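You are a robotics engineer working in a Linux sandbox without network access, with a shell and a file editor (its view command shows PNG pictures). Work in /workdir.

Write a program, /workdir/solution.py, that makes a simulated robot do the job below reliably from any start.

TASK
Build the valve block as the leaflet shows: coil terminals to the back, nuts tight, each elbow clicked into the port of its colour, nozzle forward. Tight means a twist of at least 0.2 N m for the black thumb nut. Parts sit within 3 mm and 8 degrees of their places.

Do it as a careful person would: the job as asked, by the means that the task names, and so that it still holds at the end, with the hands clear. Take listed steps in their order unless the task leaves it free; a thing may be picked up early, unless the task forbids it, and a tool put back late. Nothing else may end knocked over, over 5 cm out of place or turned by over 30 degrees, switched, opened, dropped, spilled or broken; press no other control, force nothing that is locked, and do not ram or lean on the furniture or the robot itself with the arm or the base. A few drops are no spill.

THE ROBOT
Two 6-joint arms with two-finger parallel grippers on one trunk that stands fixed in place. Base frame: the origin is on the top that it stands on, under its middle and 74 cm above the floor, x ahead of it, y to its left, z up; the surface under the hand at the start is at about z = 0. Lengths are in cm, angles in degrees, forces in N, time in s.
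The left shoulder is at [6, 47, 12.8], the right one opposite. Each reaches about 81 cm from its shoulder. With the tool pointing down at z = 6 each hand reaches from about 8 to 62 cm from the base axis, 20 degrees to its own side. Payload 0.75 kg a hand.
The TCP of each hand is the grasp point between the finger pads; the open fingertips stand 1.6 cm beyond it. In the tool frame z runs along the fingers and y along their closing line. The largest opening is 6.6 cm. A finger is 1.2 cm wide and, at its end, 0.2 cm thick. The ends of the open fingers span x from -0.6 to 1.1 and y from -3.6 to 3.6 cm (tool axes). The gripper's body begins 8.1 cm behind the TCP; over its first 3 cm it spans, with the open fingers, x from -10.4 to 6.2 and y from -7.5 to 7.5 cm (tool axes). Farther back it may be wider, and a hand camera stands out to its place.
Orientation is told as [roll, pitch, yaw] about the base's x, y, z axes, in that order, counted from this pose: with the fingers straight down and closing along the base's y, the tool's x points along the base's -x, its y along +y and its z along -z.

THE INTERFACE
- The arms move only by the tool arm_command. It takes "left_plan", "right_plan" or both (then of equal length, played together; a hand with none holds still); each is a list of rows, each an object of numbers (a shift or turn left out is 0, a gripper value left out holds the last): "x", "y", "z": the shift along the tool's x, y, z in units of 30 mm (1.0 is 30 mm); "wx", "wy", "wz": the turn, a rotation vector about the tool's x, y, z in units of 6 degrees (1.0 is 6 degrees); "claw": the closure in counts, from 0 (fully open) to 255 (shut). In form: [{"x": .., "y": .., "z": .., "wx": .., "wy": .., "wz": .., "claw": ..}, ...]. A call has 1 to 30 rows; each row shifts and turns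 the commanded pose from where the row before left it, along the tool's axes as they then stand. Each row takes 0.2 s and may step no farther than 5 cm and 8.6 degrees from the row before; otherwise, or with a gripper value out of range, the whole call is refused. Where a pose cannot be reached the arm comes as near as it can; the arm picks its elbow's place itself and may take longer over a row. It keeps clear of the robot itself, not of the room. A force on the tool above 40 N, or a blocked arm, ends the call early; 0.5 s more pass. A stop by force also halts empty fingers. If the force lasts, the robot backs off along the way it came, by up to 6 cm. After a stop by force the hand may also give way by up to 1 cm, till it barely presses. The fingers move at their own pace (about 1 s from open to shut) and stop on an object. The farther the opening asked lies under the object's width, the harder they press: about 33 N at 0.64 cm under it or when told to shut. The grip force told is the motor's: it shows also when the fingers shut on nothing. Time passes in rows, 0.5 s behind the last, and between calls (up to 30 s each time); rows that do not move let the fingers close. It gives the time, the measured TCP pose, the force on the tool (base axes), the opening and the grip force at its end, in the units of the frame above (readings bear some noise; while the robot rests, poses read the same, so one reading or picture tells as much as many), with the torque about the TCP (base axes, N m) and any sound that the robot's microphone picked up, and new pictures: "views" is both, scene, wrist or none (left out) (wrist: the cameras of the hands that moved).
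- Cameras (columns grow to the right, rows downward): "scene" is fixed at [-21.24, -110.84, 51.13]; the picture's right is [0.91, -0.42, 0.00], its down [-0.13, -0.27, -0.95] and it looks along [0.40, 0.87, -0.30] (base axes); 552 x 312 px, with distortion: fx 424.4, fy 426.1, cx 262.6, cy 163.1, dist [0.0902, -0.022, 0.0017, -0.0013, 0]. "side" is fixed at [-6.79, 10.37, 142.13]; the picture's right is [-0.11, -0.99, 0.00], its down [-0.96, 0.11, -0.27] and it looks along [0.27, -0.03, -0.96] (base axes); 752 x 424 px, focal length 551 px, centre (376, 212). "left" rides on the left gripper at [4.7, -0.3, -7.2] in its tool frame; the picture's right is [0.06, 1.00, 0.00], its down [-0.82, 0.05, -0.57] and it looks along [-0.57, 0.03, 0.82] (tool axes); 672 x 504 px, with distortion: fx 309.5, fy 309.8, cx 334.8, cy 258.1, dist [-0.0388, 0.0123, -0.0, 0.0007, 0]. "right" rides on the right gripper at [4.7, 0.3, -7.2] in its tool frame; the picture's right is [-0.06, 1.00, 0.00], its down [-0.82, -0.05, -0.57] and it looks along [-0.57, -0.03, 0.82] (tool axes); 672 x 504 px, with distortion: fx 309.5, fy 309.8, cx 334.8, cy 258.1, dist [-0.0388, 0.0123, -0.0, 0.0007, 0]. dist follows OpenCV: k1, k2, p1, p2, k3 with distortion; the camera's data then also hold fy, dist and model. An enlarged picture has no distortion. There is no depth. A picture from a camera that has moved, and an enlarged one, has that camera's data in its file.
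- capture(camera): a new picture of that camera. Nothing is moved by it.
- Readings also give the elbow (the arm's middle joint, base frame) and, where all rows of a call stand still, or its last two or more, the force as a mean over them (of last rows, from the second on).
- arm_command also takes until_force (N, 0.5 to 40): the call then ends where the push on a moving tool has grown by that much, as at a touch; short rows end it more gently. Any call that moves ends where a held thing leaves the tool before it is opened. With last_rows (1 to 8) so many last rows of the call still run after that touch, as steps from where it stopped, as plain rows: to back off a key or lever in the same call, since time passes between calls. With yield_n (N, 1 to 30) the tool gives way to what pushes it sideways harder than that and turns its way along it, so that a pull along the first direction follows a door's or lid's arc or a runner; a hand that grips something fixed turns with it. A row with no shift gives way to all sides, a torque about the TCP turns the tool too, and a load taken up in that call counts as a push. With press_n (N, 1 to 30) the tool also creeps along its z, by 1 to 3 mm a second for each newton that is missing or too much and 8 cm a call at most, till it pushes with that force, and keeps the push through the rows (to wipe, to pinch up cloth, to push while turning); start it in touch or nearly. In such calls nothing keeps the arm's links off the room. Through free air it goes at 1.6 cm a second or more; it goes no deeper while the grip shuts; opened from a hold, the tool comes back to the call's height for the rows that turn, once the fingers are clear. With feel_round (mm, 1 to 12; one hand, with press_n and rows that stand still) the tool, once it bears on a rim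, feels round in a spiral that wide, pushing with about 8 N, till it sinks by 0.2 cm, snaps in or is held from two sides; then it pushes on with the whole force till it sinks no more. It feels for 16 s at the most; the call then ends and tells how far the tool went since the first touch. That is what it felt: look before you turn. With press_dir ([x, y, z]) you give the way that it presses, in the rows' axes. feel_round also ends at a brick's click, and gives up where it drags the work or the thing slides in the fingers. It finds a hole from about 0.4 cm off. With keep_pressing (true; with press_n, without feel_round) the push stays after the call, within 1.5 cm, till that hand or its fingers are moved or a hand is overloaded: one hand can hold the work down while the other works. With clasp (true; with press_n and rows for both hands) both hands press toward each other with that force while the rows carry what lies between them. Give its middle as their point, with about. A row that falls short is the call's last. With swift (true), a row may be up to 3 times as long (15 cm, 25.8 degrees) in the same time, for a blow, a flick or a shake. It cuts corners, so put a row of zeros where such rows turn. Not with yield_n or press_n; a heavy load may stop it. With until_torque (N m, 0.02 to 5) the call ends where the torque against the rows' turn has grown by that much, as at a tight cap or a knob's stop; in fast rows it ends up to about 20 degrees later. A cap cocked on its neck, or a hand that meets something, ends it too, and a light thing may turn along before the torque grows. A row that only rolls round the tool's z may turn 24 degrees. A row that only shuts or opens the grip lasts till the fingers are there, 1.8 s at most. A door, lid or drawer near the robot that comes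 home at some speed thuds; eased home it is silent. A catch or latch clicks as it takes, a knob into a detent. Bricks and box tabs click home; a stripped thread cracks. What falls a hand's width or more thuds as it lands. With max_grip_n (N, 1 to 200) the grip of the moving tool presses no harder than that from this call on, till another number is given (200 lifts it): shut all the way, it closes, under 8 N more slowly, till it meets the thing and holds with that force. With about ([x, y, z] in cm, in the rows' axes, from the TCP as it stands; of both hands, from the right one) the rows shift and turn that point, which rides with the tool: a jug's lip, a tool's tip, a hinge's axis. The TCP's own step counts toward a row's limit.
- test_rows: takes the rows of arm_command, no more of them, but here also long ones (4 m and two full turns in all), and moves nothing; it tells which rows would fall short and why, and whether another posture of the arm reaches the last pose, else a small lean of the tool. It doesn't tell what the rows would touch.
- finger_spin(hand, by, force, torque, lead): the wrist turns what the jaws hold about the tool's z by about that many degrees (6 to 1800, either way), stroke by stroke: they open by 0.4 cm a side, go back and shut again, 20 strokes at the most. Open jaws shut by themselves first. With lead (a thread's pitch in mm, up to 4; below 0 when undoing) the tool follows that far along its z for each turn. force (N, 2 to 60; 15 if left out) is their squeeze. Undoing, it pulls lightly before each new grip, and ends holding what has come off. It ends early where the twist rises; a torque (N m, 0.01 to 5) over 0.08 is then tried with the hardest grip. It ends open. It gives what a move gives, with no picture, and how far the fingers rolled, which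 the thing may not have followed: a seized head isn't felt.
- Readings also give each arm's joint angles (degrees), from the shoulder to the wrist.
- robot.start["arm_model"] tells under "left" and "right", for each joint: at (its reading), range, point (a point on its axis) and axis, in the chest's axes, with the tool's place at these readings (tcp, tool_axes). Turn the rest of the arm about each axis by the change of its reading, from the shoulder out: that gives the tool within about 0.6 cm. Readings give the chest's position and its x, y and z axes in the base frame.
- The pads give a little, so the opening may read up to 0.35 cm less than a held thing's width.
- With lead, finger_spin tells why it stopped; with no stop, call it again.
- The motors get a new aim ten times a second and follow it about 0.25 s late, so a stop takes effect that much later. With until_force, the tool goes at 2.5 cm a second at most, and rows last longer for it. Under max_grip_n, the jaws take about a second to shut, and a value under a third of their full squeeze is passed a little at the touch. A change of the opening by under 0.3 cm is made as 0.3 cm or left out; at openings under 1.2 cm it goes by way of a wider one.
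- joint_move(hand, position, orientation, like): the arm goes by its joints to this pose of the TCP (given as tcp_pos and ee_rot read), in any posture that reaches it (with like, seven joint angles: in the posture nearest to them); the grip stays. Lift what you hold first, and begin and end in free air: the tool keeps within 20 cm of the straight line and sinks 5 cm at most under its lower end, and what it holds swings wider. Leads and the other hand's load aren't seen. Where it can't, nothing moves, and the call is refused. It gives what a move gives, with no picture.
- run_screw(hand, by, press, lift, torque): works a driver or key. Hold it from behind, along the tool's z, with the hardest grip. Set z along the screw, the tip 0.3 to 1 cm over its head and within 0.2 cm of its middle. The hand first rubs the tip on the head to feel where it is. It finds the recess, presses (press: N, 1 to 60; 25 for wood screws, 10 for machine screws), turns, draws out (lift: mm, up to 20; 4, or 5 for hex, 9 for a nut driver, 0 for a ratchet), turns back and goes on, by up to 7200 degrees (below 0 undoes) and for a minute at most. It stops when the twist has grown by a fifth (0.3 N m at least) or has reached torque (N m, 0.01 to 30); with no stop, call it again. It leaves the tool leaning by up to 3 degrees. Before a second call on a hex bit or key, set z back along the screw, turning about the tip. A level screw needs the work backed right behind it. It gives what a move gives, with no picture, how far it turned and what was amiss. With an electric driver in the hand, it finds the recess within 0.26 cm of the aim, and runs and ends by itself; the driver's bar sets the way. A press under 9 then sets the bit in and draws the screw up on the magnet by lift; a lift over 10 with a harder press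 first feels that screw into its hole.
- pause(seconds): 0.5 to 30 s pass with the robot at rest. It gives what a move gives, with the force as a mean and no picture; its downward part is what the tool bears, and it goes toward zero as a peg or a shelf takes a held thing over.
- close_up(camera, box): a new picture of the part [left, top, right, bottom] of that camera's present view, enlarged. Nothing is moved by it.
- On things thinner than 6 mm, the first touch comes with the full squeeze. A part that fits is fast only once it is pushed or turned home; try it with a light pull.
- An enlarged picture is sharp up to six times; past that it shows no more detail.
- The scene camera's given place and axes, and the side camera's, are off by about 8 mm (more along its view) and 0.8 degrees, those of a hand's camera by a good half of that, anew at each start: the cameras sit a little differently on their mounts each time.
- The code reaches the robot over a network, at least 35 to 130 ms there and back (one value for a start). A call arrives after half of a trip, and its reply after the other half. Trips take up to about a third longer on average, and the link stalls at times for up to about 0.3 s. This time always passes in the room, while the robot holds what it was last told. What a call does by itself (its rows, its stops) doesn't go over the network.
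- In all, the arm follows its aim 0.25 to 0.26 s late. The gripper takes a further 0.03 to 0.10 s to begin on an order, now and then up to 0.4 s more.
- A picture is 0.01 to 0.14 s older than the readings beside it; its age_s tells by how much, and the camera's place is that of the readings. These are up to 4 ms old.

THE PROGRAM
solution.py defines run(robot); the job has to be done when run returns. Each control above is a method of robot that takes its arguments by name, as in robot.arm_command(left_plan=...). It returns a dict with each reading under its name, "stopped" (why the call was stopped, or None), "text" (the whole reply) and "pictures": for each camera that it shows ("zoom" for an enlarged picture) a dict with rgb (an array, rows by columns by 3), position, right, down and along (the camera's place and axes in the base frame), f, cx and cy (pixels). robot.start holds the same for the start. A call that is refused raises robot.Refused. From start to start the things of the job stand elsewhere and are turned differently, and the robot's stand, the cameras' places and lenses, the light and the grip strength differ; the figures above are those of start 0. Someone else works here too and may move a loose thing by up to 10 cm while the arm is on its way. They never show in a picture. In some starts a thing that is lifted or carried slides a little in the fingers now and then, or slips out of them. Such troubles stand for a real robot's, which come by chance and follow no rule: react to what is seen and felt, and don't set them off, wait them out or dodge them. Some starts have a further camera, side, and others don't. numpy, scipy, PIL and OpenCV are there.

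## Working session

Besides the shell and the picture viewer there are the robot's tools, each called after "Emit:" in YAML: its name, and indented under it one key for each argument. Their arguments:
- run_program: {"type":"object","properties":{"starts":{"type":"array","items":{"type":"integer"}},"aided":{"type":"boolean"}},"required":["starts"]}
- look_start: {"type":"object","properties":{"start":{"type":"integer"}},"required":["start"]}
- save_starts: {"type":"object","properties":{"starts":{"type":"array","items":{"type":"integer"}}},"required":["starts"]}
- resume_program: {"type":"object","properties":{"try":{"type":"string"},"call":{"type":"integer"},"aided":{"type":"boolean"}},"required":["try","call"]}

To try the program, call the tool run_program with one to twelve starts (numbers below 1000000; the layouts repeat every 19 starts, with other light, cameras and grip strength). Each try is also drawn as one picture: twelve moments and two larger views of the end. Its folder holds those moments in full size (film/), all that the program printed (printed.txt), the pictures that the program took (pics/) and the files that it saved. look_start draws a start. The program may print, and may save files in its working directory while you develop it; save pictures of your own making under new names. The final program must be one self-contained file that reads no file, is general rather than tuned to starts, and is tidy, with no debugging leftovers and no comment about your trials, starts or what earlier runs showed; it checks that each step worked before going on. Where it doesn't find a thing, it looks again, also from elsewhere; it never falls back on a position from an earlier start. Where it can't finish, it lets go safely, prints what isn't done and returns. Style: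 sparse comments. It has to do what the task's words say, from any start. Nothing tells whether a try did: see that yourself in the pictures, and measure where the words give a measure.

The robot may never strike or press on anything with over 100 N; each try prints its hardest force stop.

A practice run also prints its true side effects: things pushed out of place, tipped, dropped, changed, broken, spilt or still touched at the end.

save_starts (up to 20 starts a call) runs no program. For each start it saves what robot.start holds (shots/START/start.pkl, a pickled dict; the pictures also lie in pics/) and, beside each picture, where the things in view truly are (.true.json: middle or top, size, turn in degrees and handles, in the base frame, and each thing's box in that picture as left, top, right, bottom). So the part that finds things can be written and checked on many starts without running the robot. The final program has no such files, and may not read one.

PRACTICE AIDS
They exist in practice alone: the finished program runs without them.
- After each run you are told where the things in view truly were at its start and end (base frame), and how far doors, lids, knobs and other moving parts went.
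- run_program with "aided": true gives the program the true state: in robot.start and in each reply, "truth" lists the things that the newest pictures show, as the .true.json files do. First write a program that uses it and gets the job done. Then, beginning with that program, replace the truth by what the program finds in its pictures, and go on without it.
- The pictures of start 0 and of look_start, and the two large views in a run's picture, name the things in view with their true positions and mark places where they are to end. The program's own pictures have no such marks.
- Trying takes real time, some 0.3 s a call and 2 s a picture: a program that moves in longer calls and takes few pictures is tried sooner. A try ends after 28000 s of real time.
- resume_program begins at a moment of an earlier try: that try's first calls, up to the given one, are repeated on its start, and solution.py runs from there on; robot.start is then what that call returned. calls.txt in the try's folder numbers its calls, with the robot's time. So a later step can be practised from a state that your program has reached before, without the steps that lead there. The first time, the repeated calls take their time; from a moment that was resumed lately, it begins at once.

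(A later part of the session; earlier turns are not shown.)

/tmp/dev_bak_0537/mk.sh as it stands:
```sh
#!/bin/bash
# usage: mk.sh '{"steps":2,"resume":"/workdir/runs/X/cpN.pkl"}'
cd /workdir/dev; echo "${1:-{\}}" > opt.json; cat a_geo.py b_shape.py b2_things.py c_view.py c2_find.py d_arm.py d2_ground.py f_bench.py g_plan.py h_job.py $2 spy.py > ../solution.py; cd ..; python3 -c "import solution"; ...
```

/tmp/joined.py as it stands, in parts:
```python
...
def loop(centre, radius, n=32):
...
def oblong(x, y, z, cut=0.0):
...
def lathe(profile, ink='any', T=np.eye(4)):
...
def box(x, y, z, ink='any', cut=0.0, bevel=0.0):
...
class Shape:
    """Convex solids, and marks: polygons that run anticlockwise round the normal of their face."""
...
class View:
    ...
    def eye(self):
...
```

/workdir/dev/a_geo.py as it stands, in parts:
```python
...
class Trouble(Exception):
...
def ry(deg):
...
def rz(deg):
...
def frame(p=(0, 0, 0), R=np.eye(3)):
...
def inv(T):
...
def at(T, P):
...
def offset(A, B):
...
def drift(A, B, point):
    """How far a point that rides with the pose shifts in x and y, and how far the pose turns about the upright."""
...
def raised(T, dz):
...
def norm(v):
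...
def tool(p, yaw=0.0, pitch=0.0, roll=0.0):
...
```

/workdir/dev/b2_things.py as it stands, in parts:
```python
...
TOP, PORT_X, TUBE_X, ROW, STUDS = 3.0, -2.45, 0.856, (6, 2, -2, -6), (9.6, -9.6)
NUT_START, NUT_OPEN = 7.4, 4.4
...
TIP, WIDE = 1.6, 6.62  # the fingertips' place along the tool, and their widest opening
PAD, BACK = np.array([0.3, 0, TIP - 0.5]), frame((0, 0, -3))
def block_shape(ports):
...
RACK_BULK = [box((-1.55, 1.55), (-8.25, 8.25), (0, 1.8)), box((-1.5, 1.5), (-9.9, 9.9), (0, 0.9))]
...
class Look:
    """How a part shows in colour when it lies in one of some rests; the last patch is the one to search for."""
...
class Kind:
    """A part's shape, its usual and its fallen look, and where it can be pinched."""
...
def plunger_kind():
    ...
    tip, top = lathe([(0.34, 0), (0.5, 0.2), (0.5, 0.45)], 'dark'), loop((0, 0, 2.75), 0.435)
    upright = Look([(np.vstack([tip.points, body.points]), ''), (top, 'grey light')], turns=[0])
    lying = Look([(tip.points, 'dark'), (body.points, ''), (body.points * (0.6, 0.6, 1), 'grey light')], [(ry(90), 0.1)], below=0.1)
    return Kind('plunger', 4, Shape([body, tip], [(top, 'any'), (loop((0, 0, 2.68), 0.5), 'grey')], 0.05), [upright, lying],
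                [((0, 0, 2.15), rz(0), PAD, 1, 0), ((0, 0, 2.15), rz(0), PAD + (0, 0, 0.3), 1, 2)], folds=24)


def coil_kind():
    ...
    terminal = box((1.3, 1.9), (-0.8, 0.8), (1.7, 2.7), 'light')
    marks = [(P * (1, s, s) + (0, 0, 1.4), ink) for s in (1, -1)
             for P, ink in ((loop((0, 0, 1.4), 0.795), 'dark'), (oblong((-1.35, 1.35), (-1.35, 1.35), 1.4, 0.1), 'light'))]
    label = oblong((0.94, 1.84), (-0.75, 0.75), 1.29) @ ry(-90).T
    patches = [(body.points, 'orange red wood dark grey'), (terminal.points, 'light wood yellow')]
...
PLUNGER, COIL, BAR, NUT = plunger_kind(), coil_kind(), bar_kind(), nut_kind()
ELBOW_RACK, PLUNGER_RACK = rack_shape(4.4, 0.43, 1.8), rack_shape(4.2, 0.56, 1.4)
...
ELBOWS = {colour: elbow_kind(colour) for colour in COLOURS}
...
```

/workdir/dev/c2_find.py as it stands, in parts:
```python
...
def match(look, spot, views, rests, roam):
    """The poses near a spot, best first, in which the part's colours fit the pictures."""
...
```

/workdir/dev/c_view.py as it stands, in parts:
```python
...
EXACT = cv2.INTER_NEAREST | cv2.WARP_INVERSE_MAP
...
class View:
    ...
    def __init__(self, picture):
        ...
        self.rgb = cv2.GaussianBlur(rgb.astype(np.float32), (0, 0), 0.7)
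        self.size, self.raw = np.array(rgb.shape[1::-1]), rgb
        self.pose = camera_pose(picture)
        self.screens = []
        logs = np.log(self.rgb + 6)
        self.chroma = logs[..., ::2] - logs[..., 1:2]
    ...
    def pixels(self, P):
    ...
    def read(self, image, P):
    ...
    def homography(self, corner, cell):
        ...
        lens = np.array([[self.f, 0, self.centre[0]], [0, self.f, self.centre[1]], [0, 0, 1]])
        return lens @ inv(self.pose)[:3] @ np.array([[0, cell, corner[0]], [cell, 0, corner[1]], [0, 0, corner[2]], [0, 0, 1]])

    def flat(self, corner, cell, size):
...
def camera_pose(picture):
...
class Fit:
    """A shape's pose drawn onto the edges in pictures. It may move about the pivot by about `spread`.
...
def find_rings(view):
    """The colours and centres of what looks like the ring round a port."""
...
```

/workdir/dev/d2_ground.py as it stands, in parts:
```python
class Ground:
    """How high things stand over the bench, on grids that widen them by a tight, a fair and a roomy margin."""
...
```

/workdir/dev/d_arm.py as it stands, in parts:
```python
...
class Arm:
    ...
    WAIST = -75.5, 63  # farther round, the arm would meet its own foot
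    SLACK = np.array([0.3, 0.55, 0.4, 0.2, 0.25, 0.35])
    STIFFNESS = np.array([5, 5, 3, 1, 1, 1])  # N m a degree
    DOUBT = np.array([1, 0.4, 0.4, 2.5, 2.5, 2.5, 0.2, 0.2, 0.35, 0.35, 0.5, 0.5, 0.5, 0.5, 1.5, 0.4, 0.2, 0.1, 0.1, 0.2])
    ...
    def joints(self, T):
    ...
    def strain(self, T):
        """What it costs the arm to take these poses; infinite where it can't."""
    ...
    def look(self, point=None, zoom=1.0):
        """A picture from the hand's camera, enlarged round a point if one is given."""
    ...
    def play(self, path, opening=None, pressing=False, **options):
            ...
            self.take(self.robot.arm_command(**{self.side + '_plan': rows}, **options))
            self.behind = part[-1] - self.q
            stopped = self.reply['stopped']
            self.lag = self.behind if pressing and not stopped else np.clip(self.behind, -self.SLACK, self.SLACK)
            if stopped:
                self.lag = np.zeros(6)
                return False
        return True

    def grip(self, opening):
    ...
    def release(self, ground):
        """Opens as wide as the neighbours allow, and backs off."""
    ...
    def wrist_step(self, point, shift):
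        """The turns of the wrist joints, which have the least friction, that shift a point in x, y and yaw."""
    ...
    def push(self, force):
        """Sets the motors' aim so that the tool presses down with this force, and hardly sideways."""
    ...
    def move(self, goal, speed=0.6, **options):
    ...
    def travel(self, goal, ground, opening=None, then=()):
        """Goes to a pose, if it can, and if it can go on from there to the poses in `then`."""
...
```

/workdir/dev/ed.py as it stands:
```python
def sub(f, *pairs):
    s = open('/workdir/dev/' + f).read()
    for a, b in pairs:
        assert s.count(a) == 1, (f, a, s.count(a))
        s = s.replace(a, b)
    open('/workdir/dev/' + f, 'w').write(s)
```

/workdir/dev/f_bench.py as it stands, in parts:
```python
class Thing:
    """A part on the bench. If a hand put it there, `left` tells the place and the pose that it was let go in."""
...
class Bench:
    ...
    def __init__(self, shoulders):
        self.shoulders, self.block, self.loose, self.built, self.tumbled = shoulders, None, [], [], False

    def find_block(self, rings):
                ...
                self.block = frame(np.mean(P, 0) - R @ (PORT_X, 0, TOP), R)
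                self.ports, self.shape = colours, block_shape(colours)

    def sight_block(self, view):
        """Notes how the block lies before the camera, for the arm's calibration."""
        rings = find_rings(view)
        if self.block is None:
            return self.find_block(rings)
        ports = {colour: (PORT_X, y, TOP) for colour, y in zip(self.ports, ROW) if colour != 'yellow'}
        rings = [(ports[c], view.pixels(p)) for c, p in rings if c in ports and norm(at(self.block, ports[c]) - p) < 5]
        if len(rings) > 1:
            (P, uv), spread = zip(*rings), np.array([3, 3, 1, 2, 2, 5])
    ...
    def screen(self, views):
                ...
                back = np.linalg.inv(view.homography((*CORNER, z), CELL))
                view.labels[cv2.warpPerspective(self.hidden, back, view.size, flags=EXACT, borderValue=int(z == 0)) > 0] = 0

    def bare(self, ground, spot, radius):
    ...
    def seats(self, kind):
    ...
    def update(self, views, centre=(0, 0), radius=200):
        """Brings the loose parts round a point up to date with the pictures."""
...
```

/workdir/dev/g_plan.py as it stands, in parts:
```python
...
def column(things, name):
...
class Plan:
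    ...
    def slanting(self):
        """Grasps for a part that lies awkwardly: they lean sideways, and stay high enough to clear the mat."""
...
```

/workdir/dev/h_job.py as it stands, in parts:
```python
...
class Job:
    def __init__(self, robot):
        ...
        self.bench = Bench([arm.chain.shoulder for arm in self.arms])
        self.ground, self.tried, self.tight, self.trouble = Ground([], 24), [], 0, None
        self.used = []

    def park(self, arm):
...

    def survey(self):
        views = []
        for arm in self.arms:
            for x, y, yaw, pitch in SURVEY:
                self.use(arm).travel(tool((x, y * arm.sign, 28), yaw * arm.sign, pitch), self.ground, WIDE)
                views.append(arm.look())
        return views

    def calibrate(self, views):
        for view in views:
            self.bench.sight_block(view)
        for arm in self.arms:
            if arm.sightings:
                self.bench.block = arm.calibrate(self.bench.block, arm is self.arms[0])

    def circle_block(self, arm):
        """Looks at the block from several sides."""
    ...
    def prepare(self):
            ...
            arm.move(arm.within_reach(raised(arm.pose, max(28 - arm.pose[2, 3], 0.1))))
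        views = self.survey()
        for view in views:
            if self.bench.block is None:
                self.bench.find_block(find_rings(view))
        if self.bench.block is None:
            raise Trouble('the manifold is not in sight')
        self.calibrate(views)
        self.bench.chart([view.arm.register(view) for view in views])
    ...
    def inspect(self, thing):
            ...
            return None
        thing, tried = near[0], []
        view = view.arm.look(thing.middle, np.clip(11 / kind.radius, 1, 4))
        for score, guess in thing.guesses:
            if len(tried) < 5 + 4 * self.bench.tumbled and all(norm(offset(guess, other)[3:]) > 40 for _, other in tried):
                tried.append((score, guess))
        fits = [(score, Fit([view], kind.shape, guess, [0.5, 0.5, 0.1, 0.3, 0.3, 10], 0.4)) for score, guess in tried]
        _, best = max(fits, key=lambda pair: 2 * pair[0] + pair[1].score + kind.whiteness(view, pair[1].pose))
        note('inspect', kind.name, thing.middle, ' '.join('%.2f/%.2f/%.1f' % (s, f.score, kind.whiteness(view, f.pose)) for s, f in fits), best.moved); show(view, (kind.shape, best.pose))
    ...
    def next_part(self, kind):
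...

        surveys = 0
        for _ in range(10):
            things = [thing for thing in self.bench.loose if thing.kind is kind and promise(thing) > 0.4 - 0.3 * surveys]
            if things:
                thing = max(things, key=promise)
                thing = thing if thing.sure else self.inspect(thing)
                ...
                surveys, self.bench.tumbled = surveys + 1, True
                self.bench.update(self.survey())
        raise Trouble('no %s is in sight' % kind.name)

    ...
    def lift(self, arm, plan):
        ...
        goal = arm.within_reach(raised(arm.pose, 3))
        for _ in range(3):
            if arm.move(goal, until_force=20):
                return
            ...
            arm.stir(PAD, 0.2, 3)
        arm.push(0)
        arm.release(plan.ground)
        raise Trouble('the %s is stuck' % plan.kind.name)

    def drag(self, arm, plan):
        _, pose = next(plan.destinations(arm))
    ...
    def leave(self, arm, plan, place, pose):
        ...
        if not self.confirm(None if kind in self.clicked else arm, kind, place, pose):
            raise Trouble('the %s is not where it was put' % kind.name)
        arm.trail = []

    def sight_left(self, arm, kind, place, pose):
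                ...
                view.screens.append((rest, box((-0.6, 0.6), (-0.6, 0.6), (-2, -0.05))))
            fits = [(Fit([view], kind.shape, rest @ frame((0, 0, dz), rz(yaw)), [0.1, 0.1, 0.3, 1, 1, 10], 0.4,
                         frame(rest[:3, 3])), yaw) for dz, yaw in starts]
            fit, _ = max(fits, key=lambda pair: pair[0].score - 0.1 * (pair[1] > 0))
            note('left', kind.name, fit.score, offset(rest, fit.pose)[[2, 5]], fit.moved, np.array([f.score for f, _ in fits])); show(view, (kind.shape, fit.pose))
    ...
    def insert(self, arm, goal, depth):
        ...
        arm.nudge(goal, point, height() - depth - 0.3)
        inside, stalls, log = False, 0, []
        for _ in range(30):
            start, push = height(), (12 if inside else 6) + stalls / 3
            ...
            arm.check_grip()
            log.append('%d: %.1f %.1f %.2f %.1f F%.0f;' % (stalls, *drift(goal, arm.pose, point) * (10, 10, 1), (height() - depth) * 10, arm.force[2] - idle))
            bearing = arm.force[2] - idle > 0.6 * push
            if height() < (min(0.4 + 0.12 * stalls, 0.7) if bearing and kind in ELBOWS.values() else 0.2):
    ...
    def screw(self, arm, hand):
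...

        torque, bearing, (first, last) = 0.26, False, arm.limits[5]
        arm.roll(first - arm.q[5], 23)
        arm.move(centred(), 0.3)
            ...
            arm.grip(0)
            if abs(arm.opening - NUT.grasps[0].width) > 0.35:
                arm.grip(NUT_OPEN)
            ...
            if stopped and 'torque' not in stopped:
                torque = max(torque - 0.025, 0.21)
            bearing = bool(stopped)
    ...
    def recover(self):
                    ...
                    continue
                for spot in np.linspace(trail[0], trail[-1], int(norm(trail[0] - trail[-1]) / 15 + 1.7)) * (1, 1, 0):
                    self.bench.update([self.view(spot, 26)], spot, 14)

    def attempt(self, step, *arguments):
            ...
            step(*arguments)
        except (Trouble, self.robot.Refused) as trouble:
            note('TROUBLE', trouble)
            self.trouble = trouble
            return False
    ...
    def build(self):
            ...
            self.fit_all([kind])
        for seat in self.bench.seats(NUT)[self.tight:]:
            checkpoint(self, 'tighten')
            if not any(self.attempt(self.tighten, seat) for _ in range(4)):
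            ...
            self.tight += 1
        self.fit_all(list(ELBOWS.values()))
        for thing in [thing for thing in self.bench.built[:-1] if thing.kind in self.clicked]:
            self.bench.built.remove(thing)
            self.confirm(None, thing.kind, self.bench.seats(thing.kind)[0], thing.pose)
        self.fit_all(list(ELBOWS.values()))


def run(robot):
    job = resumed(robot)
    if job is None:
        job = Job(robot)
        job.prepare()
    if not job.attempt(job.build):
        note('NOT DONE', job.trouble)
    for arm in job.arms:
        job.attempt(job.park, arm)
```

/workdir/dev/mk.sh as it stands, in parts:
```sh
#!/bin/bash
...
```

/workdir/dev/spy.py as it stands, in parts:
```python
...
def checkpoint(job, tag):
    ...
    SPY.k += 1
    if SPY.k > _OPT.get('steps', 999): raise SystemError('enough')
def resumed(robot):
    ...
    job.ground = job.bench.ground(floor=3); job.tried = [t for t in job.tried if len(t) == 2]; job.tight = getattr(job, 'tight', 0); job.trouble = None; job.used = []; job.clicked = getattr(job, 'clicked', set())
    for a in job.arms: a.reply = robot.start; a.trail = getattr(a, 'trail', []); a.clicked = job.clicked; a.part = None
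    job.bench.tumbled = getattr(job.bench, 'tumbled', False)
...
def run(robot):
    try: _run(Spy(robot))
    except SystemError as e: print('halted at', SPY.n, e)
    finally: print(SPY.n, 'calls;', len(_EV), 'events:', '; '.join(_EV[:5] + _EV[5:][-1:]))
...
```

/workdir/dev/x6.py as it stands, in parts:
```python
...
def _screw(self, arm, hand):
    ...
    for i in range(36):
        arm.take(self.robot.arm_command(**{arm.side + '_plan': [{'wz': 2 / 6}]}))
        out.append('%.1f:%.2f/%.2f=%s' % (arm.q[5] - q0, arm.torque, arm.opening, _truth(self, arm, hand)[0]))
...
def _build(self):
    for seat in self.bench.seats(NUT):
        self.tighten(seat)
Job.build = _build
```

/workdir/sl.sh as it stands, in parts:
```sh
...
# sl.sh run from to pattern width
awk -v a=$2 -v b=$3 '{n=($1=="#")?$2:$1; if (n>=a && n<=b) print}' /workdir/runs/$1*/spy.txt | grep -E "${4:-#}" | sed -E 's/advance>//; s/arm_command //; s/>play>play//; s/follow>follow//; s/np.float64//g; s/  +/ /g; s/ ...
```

Emit:
resume_program:
  try: "043_start21"
  call: 493
  aided: true

```text
start 21: the program ran to its end; ended at 1002 s after 251 calls; force stops 0; side effects: none; picture: runs/045_start21/film.png
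truly, at the start (base frame, cm): valve plunger middle [24.6, 10.4, 1.4], turned 168.0 degrees; valve coil middle [34.9, -11.0, 1.4], turned -54.0 degrees; valve plunger middle [20.2, 16.3, 1.4], turned 32.0 degrees; valve coil middle [9.2, 16.4, 1.4], turned -28.0 degrees; valve plunger middle [49.2, 13.2, 1.4], turned 25.0 degrees; valve coil middle [21.9, 5.6, 1.4], turned -63.0 degrees; valve plunger middle [13.7, 12.9, 1.4], turned -172.0 degrees; valve coil middle [18.2, 32.0, 1.4], turned -63.0 degrees; clamp bar middle [15.5, -14.6, 0.5], turned -103.0 degrees; red hose elbow middle [29.2, -55.3, 0.8], turned -174.0 degrees; yellow hose elbow middle [34.5, -20.7, 0.8], turned 69.0 degrees; green hose elbow middle [20.4, -52.2, 0.8], turned 118.0 degrees; blue hose elbow middle [41.4, -37.6, 0.8], turned 42.0 degrees; black thumb nut middle [2.1, -11.4, 0.8], turned 26.0 degrees; black thumb nut middle [21.8, -32.4, 0.8], turned 87.0 degrees; air manifold middle [26.3, -10.0, 4.6], turned -90.0 degrees
truly, at the end (base frame, cm): valve plunger middle [26.9, -8.0, 4.4], turned 163.0 degrees; valve coil middle [27.2, -16.0, 4.4], turned -89.0 degrees; valve plunger middle [26.9, -4.0, 4.4], turned 101.0 degrees; valve coil middle [27.2, -4.0, 4.4], turned -90.0 degrees; valve plunger middle [26.9, -16.0, 4.4], turned 16.0 degrees; valve coil middle [27.2, -12.0, 4.4], turned -90.0 degrees; valve plunger middle [26.9, -12.0, 4.4], turned -124.0 degrees; valve coil middle [27.2, -8.0, 4.4], turned -90.0 degrees; clamp bar middle [26.9, -10.0, 6.2], turned -90.0 degrees; red hose elbow middle [29.2, -55.3, 0.8], turned -174.0 degrees; yellow hose elbow middle [34.5, -20.7, 0.8], turned 69.0 degrees; green hose elbow middle [20.4, -52.2, 0.8], turned 118.0 degrees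; blue hose elbow middle [41.4, -37.6, 0.8], turned 42.0 degrees; black thumb nut middle [26.9, -0.4, 7.4], turned 2.0 degrees; black thumb nut middle [26.9, -19.6, 7.5], turned 85.0 degrees; air fitting middle [43.2, 42.2, 1.2], turned -94.0 degrees
744 calls; 0 events:
```

```bash
cd /workdir/runs; grep -E "probe|tighten [lr]|TRUE|stroke" 045_start21/spy.txt | grep '#' | sed 's/np.float64//g' | cut -c1-1200
```

```text
   # 493 tighten right 0.0 7.13
   # 504 TRUE (104.0, 7.3) 169.4 0.05
   # 504 stroke 339.51 0.05 2.62 [-0.05  0.01 -0.14] 
   # 510 TRUE (126.0, 7.2) 169.14 0.05
   # 510 stroke 338.86 0.05 2.59 [-0.02  0.11 -0.23] 
   # 517 TRUE (147.0, 7.1) 169.29 0.08
   # 517 stroke 338.99 0.08 2.64 [-0.09 -0.1   0.08] 
   # 523 TRUE (169.0, 7.1) 169.17 0.1
   # 523 stroke 339.0 0.1 2.61 [-0.08 -0.09  0.21] 
   # 532 TRUE (-170.0, 6.9) 169.76 0.09
   # 532 stroke 338.37 0.09 2.64 [0.03 0.   0.1 ] 
   # 538 TRUE (-149.0, 6.8) 169.18 0.09
   # 538 stroke 338.96 0.09 2.61 [-0.   -0.04  0.07] 
   # 544 TRUE (-128.0, 6.7) 169.28 0.1
   # 544 stroke 338.83 0.1 2.64 [-0.01 -0.13  0.09] 
   # 551 TRUE (12.0, 6.7) 47.79 -0.32
   # 551 stroke 217.43 -0.32 2.59 [-0.01 -0.    0.04] : the torque grew by the amount asked; t
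   # 557 TRUE (9.0, 6.7) 3.74 -0.36
   # 557 stroke 3.69 -0.36 2.61 [0.05 0.09 0.  ]  the torque grew by the amount asked; th
   # 560 TRUE after (9.0, 6.7)
   # 601 probe 0.6:0.38/2.62=9.0 3.0:0.42/2.62=6.0 5.1:0.18/2.61=5.0 7.1:0.25/2.59=5.0 9.0:0.27/2.59=5.0 10.8:0.31/2.58=5.0 12.6:0.35/2.58=4.0 14.6:0.43/2.58=4.0 16.6:0.43/2.58=3.0 18.6:0.43/2.58=3.0 21.2:0.20/2.54=3.0 23.3:0.20/2.51=2.0 25.4:0.18/2.48=2.0 27.2:0.30/2.46=2.0 29.0:0.34/2.43=2.0 31.1:0.31/2.42=2.0 33.2:0.23/2.38=2.0 35.5:0.10/2.34=2.0 37.3:0.13/2.29=2.0 32.7
   # 605 tighten right 0.0 22.7
   # 613 TRUE (105.0, 7.2) 169.94 0.12
   # 613 stroke 339.11 0.12 2.59 [-0.07 -0.12 -0.07] 
   # 619 TRUE (124.0, 7.1) 169.35 0.1
   # 619 stroke 339.24 0.1 2.62 [-0.1  -0.15 -0.21] 
   # 627 TRUE (144.0, 7.0) 169.5 0.09
   # 627 stroke 339.25 0.09 2.59 [-0.02  0.07 -0.18] 
   # 635 TRUE (165.0, 6.9) 169.84 0.07
   # 635 stroke 339.37 0.07 2.59 [-0.07  0.07 -0.03] 
   # 641 TRUE (-173.0, 6.8) 168.91 0.13
   # 641 stroke 338.42 0.13 2.59 [ 0.    0.15 -0.03] 
   # 649 TRUE (-151.0, 6.7) 169.44 0.23
   # 649 stroke 337.91 0.23 2.61 [-0.11 -0.07 -0.  ] 
   # 655 TRUE (105.0, 6.7) -60.59 -0.33
   # 655 stroke 108.92 -0.33 2.59 [-0.13  0.11 -0.01] : the torque grew by the amount asked; t
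   # 661 TRUE (100.0, 6.7) 7.92 -0.2
   # 661 stroke 8.02 -0.2 2.59 [-0.    0.03  0.01]  the torque grew by the amount asked; th
   # 664 TRUE after (101.0, 6.7)
   # 738 probe 0.8:0.35/2.59=100.0 2.9:0.38/2.59=98.0 5.1:0.41/2.59=96.0 7.0:0.39/2.59=94.0 9.0:0.37/2.59=92.0 11.1:0.44/2.59=90.0 13.1:0.45/2.59=89.0 14.8:0.44/2.59=88.0 17.0:0.43/2.61=86.0 19.4:0.38/2.61=86.0 21.1:0.39/2.61=86.0 23.6:0.34/2.61=86.0 25.5:0.28/2.61=85.0 26.9:0.35/2.59=85.0 29.1:0.33/2.59=85.0 31.2:0.43/2.59=85.0 33.0:0.46/2.59=85.0 34.7:0.55/2.61=84.0 36.9:0.56/2.62=84.0 38.8:0.55/2.61=84.0 41.1:0.54/2.62=84.0 43.0:0.48/2.62=85.0 45.0:0.35/2.61=85.0 46.8:0.40/2.59=85.0 48.8:0.40/2.59=85.0 50.6:0.49/2.58=85.0 52.5:0.52/2.58=85.0 55.2:0.56/2.58=85.0 57.8:0.31/2.54=85.0 59.2:0.38/2.53=85.0 61.3:0.25/2.50=85.0 63.0:0.31/2.46=85.0 65.0:0.42/2.45=85.0 66.7:0.46/2.43=85.0 69.3:0.31/2.38=85.0 70.9:0.45/2.37=85.0 33.1
```

```bash
cd /workdir/dev; cat > x7.py <<'EOF'


def _build(self):
    self.arms[1].look()
Job.build = _build
Job.park = lambda self, arm: None
EOF
./mk.sh '{"resume":"/workdir/runs/043_start21/cp605.pkl"}' x7.py; cd ../runs; for d in 043*; do echo -n "$d "; grep -o "grip_force[^,]*" $d/spy.txt | head -1; done; grep -h "stroke" 043*/spy.txt | awk '{print $6}' | sort -n | uniq -c
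```

```text
043_start19 043_start20 043_start21 043_start22 043_start23 043_start25 043_start26 043_start27 043_start28 043_start29 043_start33 043_start36       1 0.0
      1 1.59
      1 2.54
      1 2.57
      8 2.58
     35 2.59
     83 2.6
     18 2.61
     27 2.62
      9 2.63
      7 2.64
      2 2.65
      1 2.66
```

Emit:
resume_program:
  try: "043_start21"
  call: 605

```text
start 21: the program ran to its end; ended at 935 s after 1 calls; force stops 0; side effects: none; picture: runs/046_start21/film.png
truly, at the start (base frame, cm): valve plunger middle [24.6, 10.4, 1.4], turned 168.0 degrees; valve coil middle [34.9, -11.0, 1.4], turned -54.0 degrees; valve plunger middle [20.2, 16.3, 1.4], turned 32.0 degrees; valve coil middle [9.2, 16.4, 1.4], turned -28.0 degrees; valve plunger middle [49.2, 13.2, 1.4], turned 25.0 degrees; valve coil middle [21.9, 5.6, 1.4], turned -63.0 degrees; valve plunger middle [13.7, 12.9, 1.4], turned -172.0 degrees; valve coil middle [18.2, 32.0, 1.4], turned -63.0 degrees; clamp bar middle [15.5, -14.6, 0.5], turned -103.0 degrees; red hose elbow middle [29.2, -55.3, 0.8], turned -174.0 degrees; yellow hose elbow middle [34.5, -20.7, 0.8], turned 69.0 degrees; green hose elbow middle [20.4, -52.2, 0.8], turned 118.0 degrees; blue hose elbow middle [41.4, -37.6, 0.8], turned 42.0 degrees; black thumb nut middle [2.1, -11.4, 0.8], turned 26.0 degrees; black thumb nut middle [21.8, -32.4, 0.8], turned 87.0 degrees; air manifold middle [26.3, -10.0, 4.6], turned -90.0 degrees
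truly, at the end (base frame, cm): valve coil middle [27.1, -16.1, 4.4], turned -90.0 degrees; valve coil middle [27.2, -4.1, 4.4], turned -90.0 degrees; valve coil middle [27.2, -12.1, 4.4], turned -90.0 degrees; valve coil middle [27.2, -8.1, 4.4], turned -90.0 degrees; clamp bar middle [26.8, -10.1, 6.2], turned -90.0 degrees; red hose elbow middle [29.2, -55.3, 0.8], turned -174.0 degrees; yellow hose elbow middle [34.5, -20.7, 0.8], turned 69.0 degrees; green hose elbow middle [20.4, -52.2, 0.8], turned 118.0 degrees; black thumb nut middle [26.9, -0.4, 7.4], turned -84.0 degrees; black thumb nut middle [26.9, -19.6, 7.5], turned 77.0 degrees; air manifold middle [26.4, -10.0, 4.6], turned -90.0 degrees; leaflet middle [49.3, -10.2, 13.3], turned -91.0 degrees; air fitting middle [43.2, 42.2, 1.2], turned -94.0 degrees; parts bin middle [50.0, 45.0, 4.3], turned -92.0 degrees; air fitting middle [49.2, 48.2, 1.2], turned -95.0 degrees; air fitting middle [54.9, 41.6, 1.2], turned -91.0 degrees
606 calls; 0 events:
```

```bash
cd /workdir/runs; grep -l "slipped" 0[2-4]*/spy.txt | while read f; do grep -B3 "TROUBLE.*slipped" $f | grep -v "^--" | sed -E 's/np.float64//g; s/  +/ /g; s/build>fit_all>attempt>//; s/>follow>follow>play>play//; s/arm_command//; s/; the commanded pose is now the measured one//' | grep -E "stopped|TROUBLE" | cut -c1-230 | sed "s|^|${f%/spy.txt} |"; done | head -50; ls -d 0*_start* | wc -l
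```

```text
033_start0 206 294.0 advance>pick>move  {'left_plan': 4} [38.48, 38.37, 6.19] [0.8, -8.6, 75.3] [-1.0, 0.0, -2.2] 0.0 stopped in row 4 (left hand): the held thing left the tool
033_start0  # 206 TROUBLE the coil slipped out of the fingers
038_start0  # 154 TROUBLE the plunger slipped out of the fingers
96
```

```bash
cd /workdir/dev; mkdir -p bak; cp a_geo.py b_shape.py b2_things.py c_view.py c2_find.py d_arm.py d2_ground.py f_bench.py g_plan.py h_job.py spy.py bak/; cat off.py | head -40; awk 'length > 120 {print FILENAME": "FNR": "length}' a_geo.py b_shape.py b2_things.py c_view.py c2_find.py d_arm.py d2_ground.py f_bench.py g_plan.py h_job.py | wc -l; python3 -m pyflakes --version; python3 -m pycodestyle --version; python3 -m black --version; python3 --version
```

```text
"""Offline helpers: load the code and recorded data."""
import glob, json, pickle, sys, os, time
def code(*extra):
    src = ''.join(open('/workdir/dev/' + f).read() for f in ('a_geo.py b_shape.py b2_things.py c_view.py d_arm.py d2_ground.py'.split() + list(extra) + ['dbg.py']))
    open('/tmp/joined.py', 'w').write(src)
    return compile(src, '/tmp/joined.py', 'exec')
def folder(s):
    return '/workdir/runs/%03d_start%d/' % (14 if s == 0 else 15 if s < 10 else 16, s)
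def truth(s):
    T = {}
    for f in glob.glob('/workdir/shots/%d/pics/*.true.json' % s):
        for t in json.load(open(f))['things']:
            T[(t['name'], tuple(t['centre']))] = t
    return [T[k] for k in sorted(T)]
class Fake:
    def __init__(self, s):
        self.start = pickle.load(open(folder(s) + 'spy.pkl', 'rb'))[2]
def logs(s):
    return pickle.load(open(folder(s) + 'log.pkl', 'rb'))
def note(*a): print('  #', *a)
def world(G, s, tags=('survey', 'cal', 'fingers')):
    C = pickle.load(open('/workdir/dev/cal.pkl', 'rb'))[s]
    job = G['Job'](Fake(s)); job.block = C['block']; job.ports = G['COLOURS']; arms = {a.side: a for a in job.arms}; job.views = []
    for a in job.arms: a.errors, a.tip = C['errors'][a.side]
    for l in logs(s):
        if l['tag'] in tags:
            v = G['View'](l['pic']); v.q, v.opening, v.arm, v.tag = l['q'], l['opening'], arms[l['side']], l['tag']; job.views.append(v.arm.register(v))
    return job
def views(G, run, upto=9999):
    f = open(glob.glob('/workdir/runs/%s*' % run)[0] + '/views.pkl', 'rb'); out = {}
    while True:
        try: l = pickle.load(f)
        except EOFError: return out
        if l["n"] > upto: return out
        if 'fits' in l: out[l['n']].fits = l['fits']; continue
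        import cv2
        T = l['pose']; v = G['View'](dict(rgb=cv2.imdecode(l['jpg'], 1), f=l['f'], cx=l['centre'][0], cy=l['centre'][1], position=T[:3, 3], right=T[:3, 0], down=T[:3, 1], along=T[:3, 2]))
        v.hand, v.opening, v.q, v.side = l['hand'], l['opening'], l['q'], l['side']
        v.screens = [(v.hand, s) for s in G['fingers'](v.opening) + G['finger_roots'](v.opening)]; out[l['n']] = v
def checkpoint_job(G, path):
21
Python 3.13.15
python3.13: No module named pyflakes
python3.13: No module named pycodestyle
python3.13: No module named black
```

```bash
cd /workdir/dev; cat > /tmp/e.py <<'EOF'
from ed import sub
sub('h_job.py',
("""        self.ground, self.tried, self.tight, self.trouble = Ground([], 24), [], 0, None
        self.used = []
""", """        self.ground, self.tried, self.used, self.tight = Ground([], 24), [], [], 0
        self.plan = self.placing = self.trouble = None
"""),
("""    def survey(self):
        views = []
        for arm in self.arms:
            for x, y, yaw, pitch in SURVEY:
                self.use(arm).travel(tool((x, y * arm.sign, 28), yaw * arm.sign, pitch), self.ground, WIDE)
                views.append(arm.look())
        return views
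""", """    def survey(self, aside=0):
        views = []
        for arm, (x, y, yaw, pitch) in itertools.product(self.arms, SURVEY):
            pose = tool((x - aside / 2, (y + aside) * arm.sign, 28), (yaw + 3 * aside) * arm.sign, pitch)
            self.use(arm).travel(pose, self.ground, WIDE)
            views.append(arm.look())
        return views
"""),
("""        views = self.survey()
        for view in views:
            if self.bench.block is None:
                self.bench.find_block(find_rings(view))
        if self.bench.block is None:
            raise Trouble('the manifold is not in sight')
""", """        views = []
        for aside in 0, 3, 6:
            views += self.survey(aside)
            if any(self.bench.find_block(find_rings(view)) for view in views):
                break
        else:
            raise Trouble('the manifold is not in sight')
"""),
("""        surveys = 0
        for _ in range(10):
            things = [thing for thing in self.bench.loose if thing.kind is kind and promise(thing) > 0.4 - 0.3 * surveys]
""", """        surveys = 0
        for _ in range(10):
            least = 0.4 - 0.3 * surveys
            things = [thing for thing in self.bench.loose if thing.kind is kind and promise(thing) > least]
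"""),
("""                self.bench.update(self.survey())
""", """                self.bench.update(self.survey((3, -3)[surveys - 1]))
"""),
("""            if len(tried) < 5 + 4 * self.bench.tumbled and all(norm(offset(guess, other)[3:]) > 40 for _, other in tried):
                tried.append((score, guess))
        fits = [(score, Fit([view], kind.shape, guess, [0.5, 0.5, 0.1, 0.3, 0.3, 10], 0.4)) for score, guess in tried]
""", """            if len(tried) < count and all(norm(offset(guess, other)[3:]) > 40 for _, other in tried):
                tried.append((score, guess))
        fits = [(score, Fit([view], kind.shape, guess, [0.5, 0.5, 0.1, 0.3, 0.3, 10], 0.4)) for score, guess in tried]
"""),
("""        thing, tried = near[0], []
""", """        thing, tried, count = near[0], [], 9 if self.bench.tumbled else 5
"""),
("""        for _ in range(3):
            if arm.move(goal, until_force=20):""", """        for _ in range(5):
            if arm.move(goal, until_force=20):"""),
("""        inside, stalls, log = False, 0, []
""", """        inside, stalls = False, 0
        log = []  #D
"""),
("""(height() - depth) * 10, arm.force[2] - idle))
""", """(height() - depth) * 10, arm.force[2] - idle))  #D
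"""),
("""            arm.push(0)
            arm.grip(NUT_OPEN)
            if bearing and 'torque' in stopped and turned < 45:
                return True
""", """            held = abs(arm.opening - width) < 0.15
            arm.push(0)
            arm.grip(NUT_OPEN)
            if bearing and held and 'torque' in stopped and turned < 30:
                return True
"""),
("""        torque, bearing, (first, last) = 0.26, False, arm.limits[5]
""", """        torque, bearing, width, (first, last) = 0.26, False, NUT.grasps[0].width, arm.limits[5]
"""),
("abs(arm.opening - NUT.grasps[0].width) > 0.35", "abs(arm.opening - width) > 0.35"),
("max(torque - 0.025, 0.21)", "max(torque - 0.015, 0.23)"),
("""        except (Trouble, self.robot.Refused) as trouble:
            note('TROUBLE', trouble)
""", """        except Exception as trouble:
            note('TROUBLE', trouble)
"""),
("""        for seat in self.bench.seats(NUT)[self.tight:]:
""", """        for seat in self.bench.seats(NUT):
            if self.tight > (seat.pose[1, 3] < self.bench.block[1, 3]): continue  #D
"""),
("""        self.fit_all(list(ELBOWS.values()))
        for thing in [thing for thing in self.bench.built[:-1] if thing.kind in self.clicked]:
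            self.bench.built.remove(thing)
            self.confirm(None, thing.kind, self.bench.seats(thing.kind)[0], thing.pose)
        self.fit_all(list(ELBOWS.values()))


def run(robot):
    job = resumed(robot)
    if job is None:
        job = Job(robot)
        job.prepare()
    if not job.attempt(job.build):
        note('NOT DONE', job.trouble)
    for arm in job.arms:
        job.attempt(job.park, arm)
""", """        self.fit_all(ELBOWS.values())
        for thing in [thing for thing in self.bench.built[:-1] if thing.kind in self.clicked]:
            self.bench.built.remove(thing)  # a later elbow's fitting may have turned it
            self.confirm(None, thing.kind, self.bench.seats(thing.kind)[0], thing.pose)
        self.fit_all(ELBOWS.values())

    def undone(self):
        built = [thing.kind for thing in self.bench.built]
        steps = ['fit %d %s(s)' % (kind.count - built.count(kind), kind.name)
                 for kind in (PLUNGER, COIL, BAR, NUT, *ELBOWS.values()) if built.count(kind) < kind.count]
        return steps + ['tighten %d nut(s)' % (NUT.count - self.tight)] * (self.tight < NUT.count)


def run(robot):
    job = Job(robot)
    job = resumed(robot) or job  #D
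    if job.bench.block is not None: job.prepare = lambda: None  #D
    if job.attempt(job.prepare) and job.attempt(job.build):
        print('The valve block is built.')
    else:
        note('NOT DONE', job.trouble)
        print('Not done: %s. Reason: %s.' % (', '.join(job.undone()), job.trouble))
        job.attempt(job.recover)
    for arm in job.arms:
        job.attempt(job.park, arm)
"""),
("""            fits = [(Fit([view], kind.shape, rest @ frame((0, 0, dz), rz(yaw)), [0.1, 0.1, 0.3, 1, 1, 10], 0.4,
                         frame(rest[:3, 3])), yaw) for dz, yaw in starts]
""", """            spread, foot = [0.1, 0.1, 0.3, 1, 1, 10], frame(rest[:3, 3])
            fits = [(Fit([view], kind.shape, rest @ frame((0, 0, dz), rz(yaw)), spread, 0.4, foot), yaw)
                    for dz, yaw in starts]
"""),
("""                for spot in np.linspace(trail[0], trail[-1], int(norm(trail[0] - trail[-1]) / 15 + 1.7)) * (1, 1, 0):
""", """                for spot in np.linspace(*trail, int(norm(trail[0] - trail[1]) / 15 + 1.7)) * (1, 1, 0):
"""),
("""        for arm in self.arms:
            if arm.holding and arm.load.lifts and arm.load.kind not in self.clicked:
                self.attempt(self.put, arm, self.plan, False)
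            if arm.holding:
                arm.move(raised(arm.pose, min(2 - arm.pose[2, 3], 0.1)), 0.3, until_force=6)
                arm.release(self.plan.ground)
            if arm.trail:
                kind, trail = self.plan.kind, arm.trail + [at(arm.pose, PAD)]
                if arm.load:
                    arm.release(self.plan.ground)
                arm.trail, self.bench.tumbled = [], True
                if self.placing and self.confirm(arm, kind, *self.placing):
                    continue
""", """        for arm in self.arms:
            if arm.holding and arm.load.lifts and arm.load.kind not in self.clicked:
                self.attempt(self.put, arm, self.plan, False)
            if arm.holding:
                arm.move(raised(arm.pose, min(2 - arm.pose[2, 3], 0.1)), 0.3, until_force=6)
                arm.release(self.plan.ground)
            if arm.trail:
                kind, trail = self.plan.kind, (arm.trail[0], at(arm.pose, PAD))
                if arm.load:
                    arm.release(self.plan.ground)
                arm.trail, self.bench.tumbled = [], True
                if self.placing and self.confirm(arm, kind, *self.placing):
                    continue
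"""),
)
sub('f_bench.py',
("""                self.ports, self.shape = colours, block_shape(colours)

    def sight_block(self, view):
        \"\"\"Notes how the block lies before the camera, for the arm's calibration.\"\"\"
        rings = find_rings(view)
        if self.block is None:
            return self.find_block(rings)
        ports = {colour: (PORT_X, y, TOP) for colour, y in zip(self.ports, ROW) if colour != 'yellow'}
        rings = [(ports[c], view.pixels(p)) for c, p in rings if c in ports and norm(at(self.block, ports[c]) - p) < 5]
""", """                self.ports, self.shape = colours, block_shape(colours)
        return self.block is not None

    def sight_block(self, view):
        \"\"\"Notes how the block lies before the camera, for the arm's calibration.\"\"\"
        ports = {colour: (PORT_X, y, TOP) for colour, y in zip(self.ports, ROW) if colour != 'yellow'}
        rings = [(ports[colour], view.pixels(p)) for colour, p in find_rings(view)
                 if colour in ports and norm(at(self.block, ports[colour]) - p) < 5]
"""),
("""        self.shoulders, self.block, self.loose, self.built, self.tumbled = shoulders, None, [], [], False
""", """        self.shoulders, self.loose, self.built, self.tumbled = shoulders, [], [], False
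        self.fixed, self.racks, self.boxes = [], [], []
        self.block = self.ports = self.shape = self.mat = self.hidden = None
"""),
("""                view.labels[cv2.warpPerspective(self.hidden, back, view.size, flags=EXACT, borderValue=int(z == 0)) > 0] = 0
""", """                hidden = cv2.warpPerspective(self.hidden, back, view.size, flags=EXACT, borderValue=int(z == 0))
                view.labels[hidden > 0] = 0
"""),
)
sub('c_view.py',
("""        self.size, self.raw = np.array(rgb.shape[1::-1]), rgb
        self.pose = camera_pose(picture)
        self.screens = []
""", """        self.size, self.pose, self.screens = np.array(rgb.shape[1::-1]), camera_pose(picture), []
        self.raw = rgb  #D
"""),
("""        return lens @ inv(self.pose)[:3] @ np.array([[0, cell, corner[0]], [cell, 0, corner[1]], [0, 0, corner[2]], [0, 0, 1]])
""", """        grid = np.array([[0, cell, corner[0]], [cell, 0, corner[1]], [0, 0, corner[2]], [0, 0, 1]])
        return lens @ inv(self.pose)[:3] @ grid
"""),
)
EOF
PYTHONPATH=. python3 /tmp/e.py
cat > strip.py <<'EOF'
import re, sys
src = ''.join(open('/workdir/dev/' + f).read() for f in 'a_geo.py b_shape.py b2_things.py c_view.py c2_find.py d_arm.py d2_ground.py f_bench.py g_plan.py h_job.py'.split())
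out = [l for l in src.split('\n') if not re.match(r'\s*(note|show|checkpoint)\(', l) and not l.endswith('#D')]
open(sys.argv[1], 'w').write('\n'.join(out))
EOF
python3 strip.py /tmp/final.py; awk 'length > 120 {print FNR": "$0}' /tmp/final.py; grep -n "arm.trail\|\.trail" /tmp/final.py
```

```text
296:     lying = Look([(tip.points, 'dark'), (body.points, ''), (body.points * (0.6, 0.6, 1), 'grey light')], [(ry(90), 0.1)], below=0.1)
297:     return Kind('plunger', 4, Shape([body, tip], [(top, 'any'), (loop((0, 0, 2.68), 0.5), 'grey')], 0.05), [upright, lying],
306:              for P, ink in ((loop((0, 0, 1.4), 0.795), 'dark'), (oblong((-1.35, 1.35), (-1.35, 1.35), 1.4, 0.1), 'light'))]
337:     solids = [box((-0.8, 0.8), (-0.8, 0.8), (0, 1.9), colour, 0.25, 0.25), lathe([(0.29, -1.4), (0.4, -1.25), (0.4, 0.1)], colour)]
353: RACK = Kind('rack', 2, ELBOW_RACK, [Look([(RACK_BULK[0].points, ''), (ELBOW_RACK.marks[-1][0], 'wood')], turns=range(0, 180, 5))])
642:             *hits, stray, seen = (cv2.matchTemplate(layer, np.float32(mask), cv2.TM_CCORR) for layer, mask in zip(layers, masks))
660:     DOUBT = np.array([1, 0.4, 0.4, 2.5, 2.5, 2.5, 0.2, 0.2, 0.35, 0.35, 0.5, 0.5, 0.5, 0.5, 1.5, 0.4, 0.2, 0.1, 0.1, 0.2])
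832:         d = self.joints(raised(self.pose, -down))[0] - self.q + self.wrist_step(point, 0.7 * drift(self.pose, goal, point))
1144:             self.consider(self.places + list(self.shifts() if self.kind is BAR else ()), self.firm + list(self.slanting()))
1170:         leans, finals, near, depths = (column(places, name)[:, None, None] for name in ('lean', 'final', 'near', 'depth'))
1173:         allowed = (tilt < leans + leeway) & np.where(column(grasps, 'lifts'), column(grasps, 'square') | (depths == 0), near & unturned)
1210:                  for spot in spots for rest, odd in rests for yaw in range(0, 360 // len(kind.twins) if rest[2, 2] > 0.9 else 360, 30)]
1233:             costs = self.costs(self.places, [arm.load], 8)[self.arms.index(arm), ..., 0] + self.values[:, None].clip(max=99)
668:        self.sightings, self.trail, self.load, self.tip = [], [], None, np.eye(4)
1406:        arm.trail = [thing.middle]
1427:        arm.trail = []
1449:        arm.trail = [at(arm.pose, PAD)]
1498:        arm.trail = []
1655:            if arm.trail:
1656:                kind, trail = self.plan.kind, (arm.trail[0], at(arm.pose, PAD))
1659:                arm.trail, self.bench.tumbled = [], True
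```

```bash
cd /workdir/dev; cat > /tmp/e.py <<'EOF'
from ed import sub
sub('b2_things.py',
("""    upright = Look([(np.vstack([tip.points, body.points]), ''), (top, 'grey light')], turns=[0])
    lying = Look([(tip.points, 'dark'), (body.points, ''), (body.points * (0.6, 0.6, 1), 'grey light')], [(ry(90), 0.1)], below=0.1)
    return Kind('plunger', 4, Shape([body, tip], [(top, 'any'), (loop((0, 0, 2.68), 0.5), 'grey')], 0.05), [upright, lying],
""", """    shape = Shape([body, tip], [(top, 'any'), (loop((0, 0, 2.68), 0.5), 'grey')], 0.05)
    upright = Look([(np.vstack([tip.points, body.points]), ''), (top, 'grey light')], turns=[0])
    lying = Look([(tip.points, 'dark'), (body.points, ''), (body.points * (0.6, 0.6, 1), 'grey light')],
                 [(ry(90), 0.1)], below=0.1)
    return Kind('plunger', 4, shape, [upright, lying],
"""),
("""    marks = [(P * (1, s, s) + (0, 0, 1.4), ink) for s in (1, -1)
             for P, ink in ((loop((0, 0, 1.4), 0.795), 'dark'), (oblong((-1.35, 1.35), (-1.35, 1.35), 1.4, 0.1), 'light'))]
""", """    face = (loop((0, 0, 1.4), 0.795), 'dark'), (oblong((-1.35, 1.35), (-1.35, 1.35), 1.4, 0.1), 'light')
    marks = [(P * (1, s, s) + (0, 0, 1.4), ink) for s in (1, -1) for P, ink in face]
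"""),
("""    solids = [box((-0.8, 0.8), (-0.8, 0.8), (0, 1.9), colour, 0.25, 0.25), lathe([(0.29, -1.4), (0.4, -1.25), (0.4, 0.1)], colour)]
""", """    solids = [box((-0.8, 0.8), (-0.8, 0.8), (0, 1.9), colour, 0.25, 0.25),
              lathe([(0.29, -1.4), (0.4, -1.25), (0.4, 0.1)], colour)]
"""),
("""RACK = Kind('rack', 2, ELBOW_RACK, [Look([(RACK_BULK[0].points, ''), (ELBOW_RACK.marks[-1][0], 'wood')], turns=range(0, 180, 5))])
""", """RACK = Kind('rack', 2, ELBOW_RACK,
            [Look([(RACK_BULK[0].points, ''), (ELBOW_RACK.marks[-1][0], 'wood')], turns=range(0, 180, 5))])
"""))
sub('c2_find.py',
("""            *hits, stray, seen = (cv2.matchTemplate(layer, np.float32(mask), cv2.TM_CCORR) for layer, mask in zip(layers, masks))
""", """            *hits, stray, seen = (cv2.matchTemplate(layer, np.float32(mask), cv2.TM_CCORR)
                                  for layer, mask in zip(layers, masks))
"""))
sub('d_arm.py',
("""    DOUBT = np.array([1, 0.4, 0.4, 2.5, 2.5, 2.5, 0.2, 0.2, 0.35, 0.35, 0.5, 0.5, 0.5, 0.5, 1.5, 0.4, 0.2, 0.1, 0.1, 0.2])
""", """    DOUBT = np.r_[[1, 0.4, 0.4, 2.5, 2.5, 2.5], [0.2, 0.2],  # the joints' offsets and sag
                  [0.35, 0.35, 0.5, 0.5, 0.5, 0.5], [1.5, 0.4, 0.2, 0.1, 0.1, 0.2]]  # the camera's mount, the stand
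"""),
("""    SLACK = np.array([0.3, 0.55, 0.4, 0.2, 0.25, 0.35])
""", """    SLACK = np.array([0.3, 0.55, 0.4, 0.2, 0.25, 0.35])  # how far friction keeps each joint behind its aim
"""),
("""        d = self.joints(raised(self.pose, -down))[0] - self.q + self.wrist_step(point, 0.7 * drift(self.pose, goal, point))
""", """        d = self.joints(raised(self.pose, -down))[0] - self.q
        d += self.wrist_step(point, 0.7 * drift(self.pose, goal, point))
"""),
("""        self.sightings, self.trail, self.load, self.tip = [], [], None, np.eye(4)
        self.clicked, self.part = clicked, None
""", """        self.sightings, self.tip, self.clicked = [], np.eye(4), clicked
        self.part = self.load = self.last_seen = None
"""),
("""            self.behind = part[-1] - self.q
            stopped = self.reply['stopped']
            self.lag = self.behind if pressing and not stopped else np.clip(self.behind, -self.SLACK, self.SLACK)
            if stopped:
                self.lag = np.zeros(6)
                return False
        return True
""", """            self.behind = part[-1] - self.q  #D
            if self.reply['stopped']:
                self.lag = np.zeros(6)
                return False
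            self.lag = part[-1] - self.q if pressing else np.clip(part[-1] - self.q, -self.SLACK, self.SLACK)
        return True
"""))
sub('g_plan.py',
("""            self.consider(self.places + list(self.shifts() if self.kind is BAR else ()), self.firm + list(self.slanting()))
""", """            shifts = list(self.shifts()) if self.kind is BAR else []
            self.consider(self.places + shifts, self.firm + list(self.slanting()))
"""),
("""        leans, finals, near, depths = (column(places, name)[:, None, None] for name in ('lean', 'final', 'near', 'depth'))
""", """        leans, finals, near, depths = (column(places, name)[:, None, None]
                                       for name in ('lean', 'final', 'near', 'depth'))
"""),
("""        allowed = (tilt < leans + leeway) & np.where(column(grasps, 'lifts'), column(grasps, 'square') | (depths == 0), near & unturned)
""", """        allowed = np.where(column(grasps, 'lifts'), column(grasps, 'square') | (depths == 0), near & unturned)
        allowed = allowed & (tilt < leans + leeway)
"""),
("""                 for spot in spots for rest, odd in rests for yaw in range(0, 360 // len(kind.twins) if rest[2, 2] > 0.9 else 360, 30)]
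""", """                 for spot in spots for rest, odd in rests
                 for yaw in range(0, 360 // len(kind.twins) if rest[2, 2] > 0.9 else 360, 30)]
"""),
("""            costs = self.costs(self.places, [arm.load], 8)[self.arms.index(arm), ..., 0] + self.values[:, None].clip(max=99)
""", """            costs = self.costs(self.places, [arm.load], 8)[self.arms.index(arm), ..., 0]
            costs += self.values[:, None].clip(max=99)
"""))
sub('h_job.py',
("        arm.trail = [thing.middle]\n", "        arm.last_seen = thing.middle\n"),
("""        arm.trail = []
        self.bench.loose.append(Thing(plan.kind, pose))""", """        arm.last_seen = None
        self.bench.loose.append(Thing(plan.kind, pose))"""),
("        arm.trail = [at(arm.pose, PAD)]\n", "        arm.last_seen = at(arm.pose, PAD)\n"),
("""was put' % kind.name)
        arm.trail = []
""", """was put' % kind.name)
        arm.last_seen = None
"""),
("""            if arm.trail:
                kind, trail = self.plan.kind, (arm.trail[0], at(arm.pose, PAD))
                if arm.load:
                    arm.release(self.plan.ground)
                arm.trail, self.bench.tumbled = [], True
                if self.placing and self.confirm(arm, kind, *self.placing):
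                    continue
                for spot in np.linspace(*trail, int(norm(trail[0] - trail[1]) / 15 + 1.7)) * (1, 1, 0):
""", """            if arm.last_seen is not None:
                start, end = arm.last_seen, at(arm.pose, PAD)
                if arm.load:
                    arm.release(self.plan.ground)
                arm.last_seen, self.bench.tumbled = None, True
                if self.placing and self.confirm(arm, self.plan.kind, *self.placing):
                    continue
                for spot in np.linspace(start, end, int(norm(end - start) / 15 + 1.7)) * (1, 1, 0):
"""))
sub('spy.py',
("a.trail = getattr(a, 'trail', [])", "a.last_seen = None"),
("raise SystemError('enough')", "raise KeyboardInterrupt('enough')"),
("except SystemError as e", "except KeyboardInterrupt as e"),
("""def note(*a):
""", """def note(*a):
    if a[0] == 'TROUBLE' and not isinstance(a[1], Trouble): print('BUG', repr(a[1])[:300], [(f.name, f.lineno) for f in _tb.extract_tb(a[1].__traceback__)][-3:])
"""))
EOF
PYTHONPATH=. python3 /tmp/e.py; python3 strip.py /tmp/final.py; awk 'length > 120 {print FNR": "$0}' /tmp/final.py; ./mk.sh '{}'; cat > t35.py <<'EOF'
import pickle, numpy as np
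G = {}; exec(compile(open('/tmp/final.py').read(), 'final', 'exec'), G); globals().update(G)
class R: start = pickle.load(open('/workdir/shots/0/start.pkl', 'rb'))
job = Job(R)
for aside in 0, 3, -3, 6:
    print(aside, [[round(float(arm.strain(tool((x - aside / 2, (y + aside) * arm.sign, 28), (yaw + 3 * aside) * arm.sign, pitch))), 1) for x, y, yaw, pitch in SURVEY] for arm in job.arms])
print(job.undone())
EOF
python3 t35.py
```

```text
0 [[0.3, 0.2, 0.1, 0.1, 0.5, 0.3], [0.3, 0.2, 0.1, 0.1, 0.5, 0.3]]
3 [[0.4, 0.2, 0.1, 1.1, 2.5, 0.4], [0.4, 0.2, 0.1, 1.1, 2.5, 0.4]]
-3 [[0.3, 0.2, 0.0, 0.1, 0.2, 0.3], [0.3, 0.2, 0.0, 0.1, 0.2, 0.3]]
6 [[0.4, 0.3, 0.1, 2.1, 4.5, 0.4], [0.4, 0.3, 0.1, 2.1, 4.5, 0.4]]
['fit 4 plunger(s)', 'fit 4 coil(s)', 'fit 1 bar(s)', 'fit 2 nut(s)', 'fit 1 red elbow(s)', 'fit 1 yellow elbow(s)', 'fit 1 green elbow(s)', 'fit 1 blue elbow(s)', 'tighten 2 nut(s)']
```

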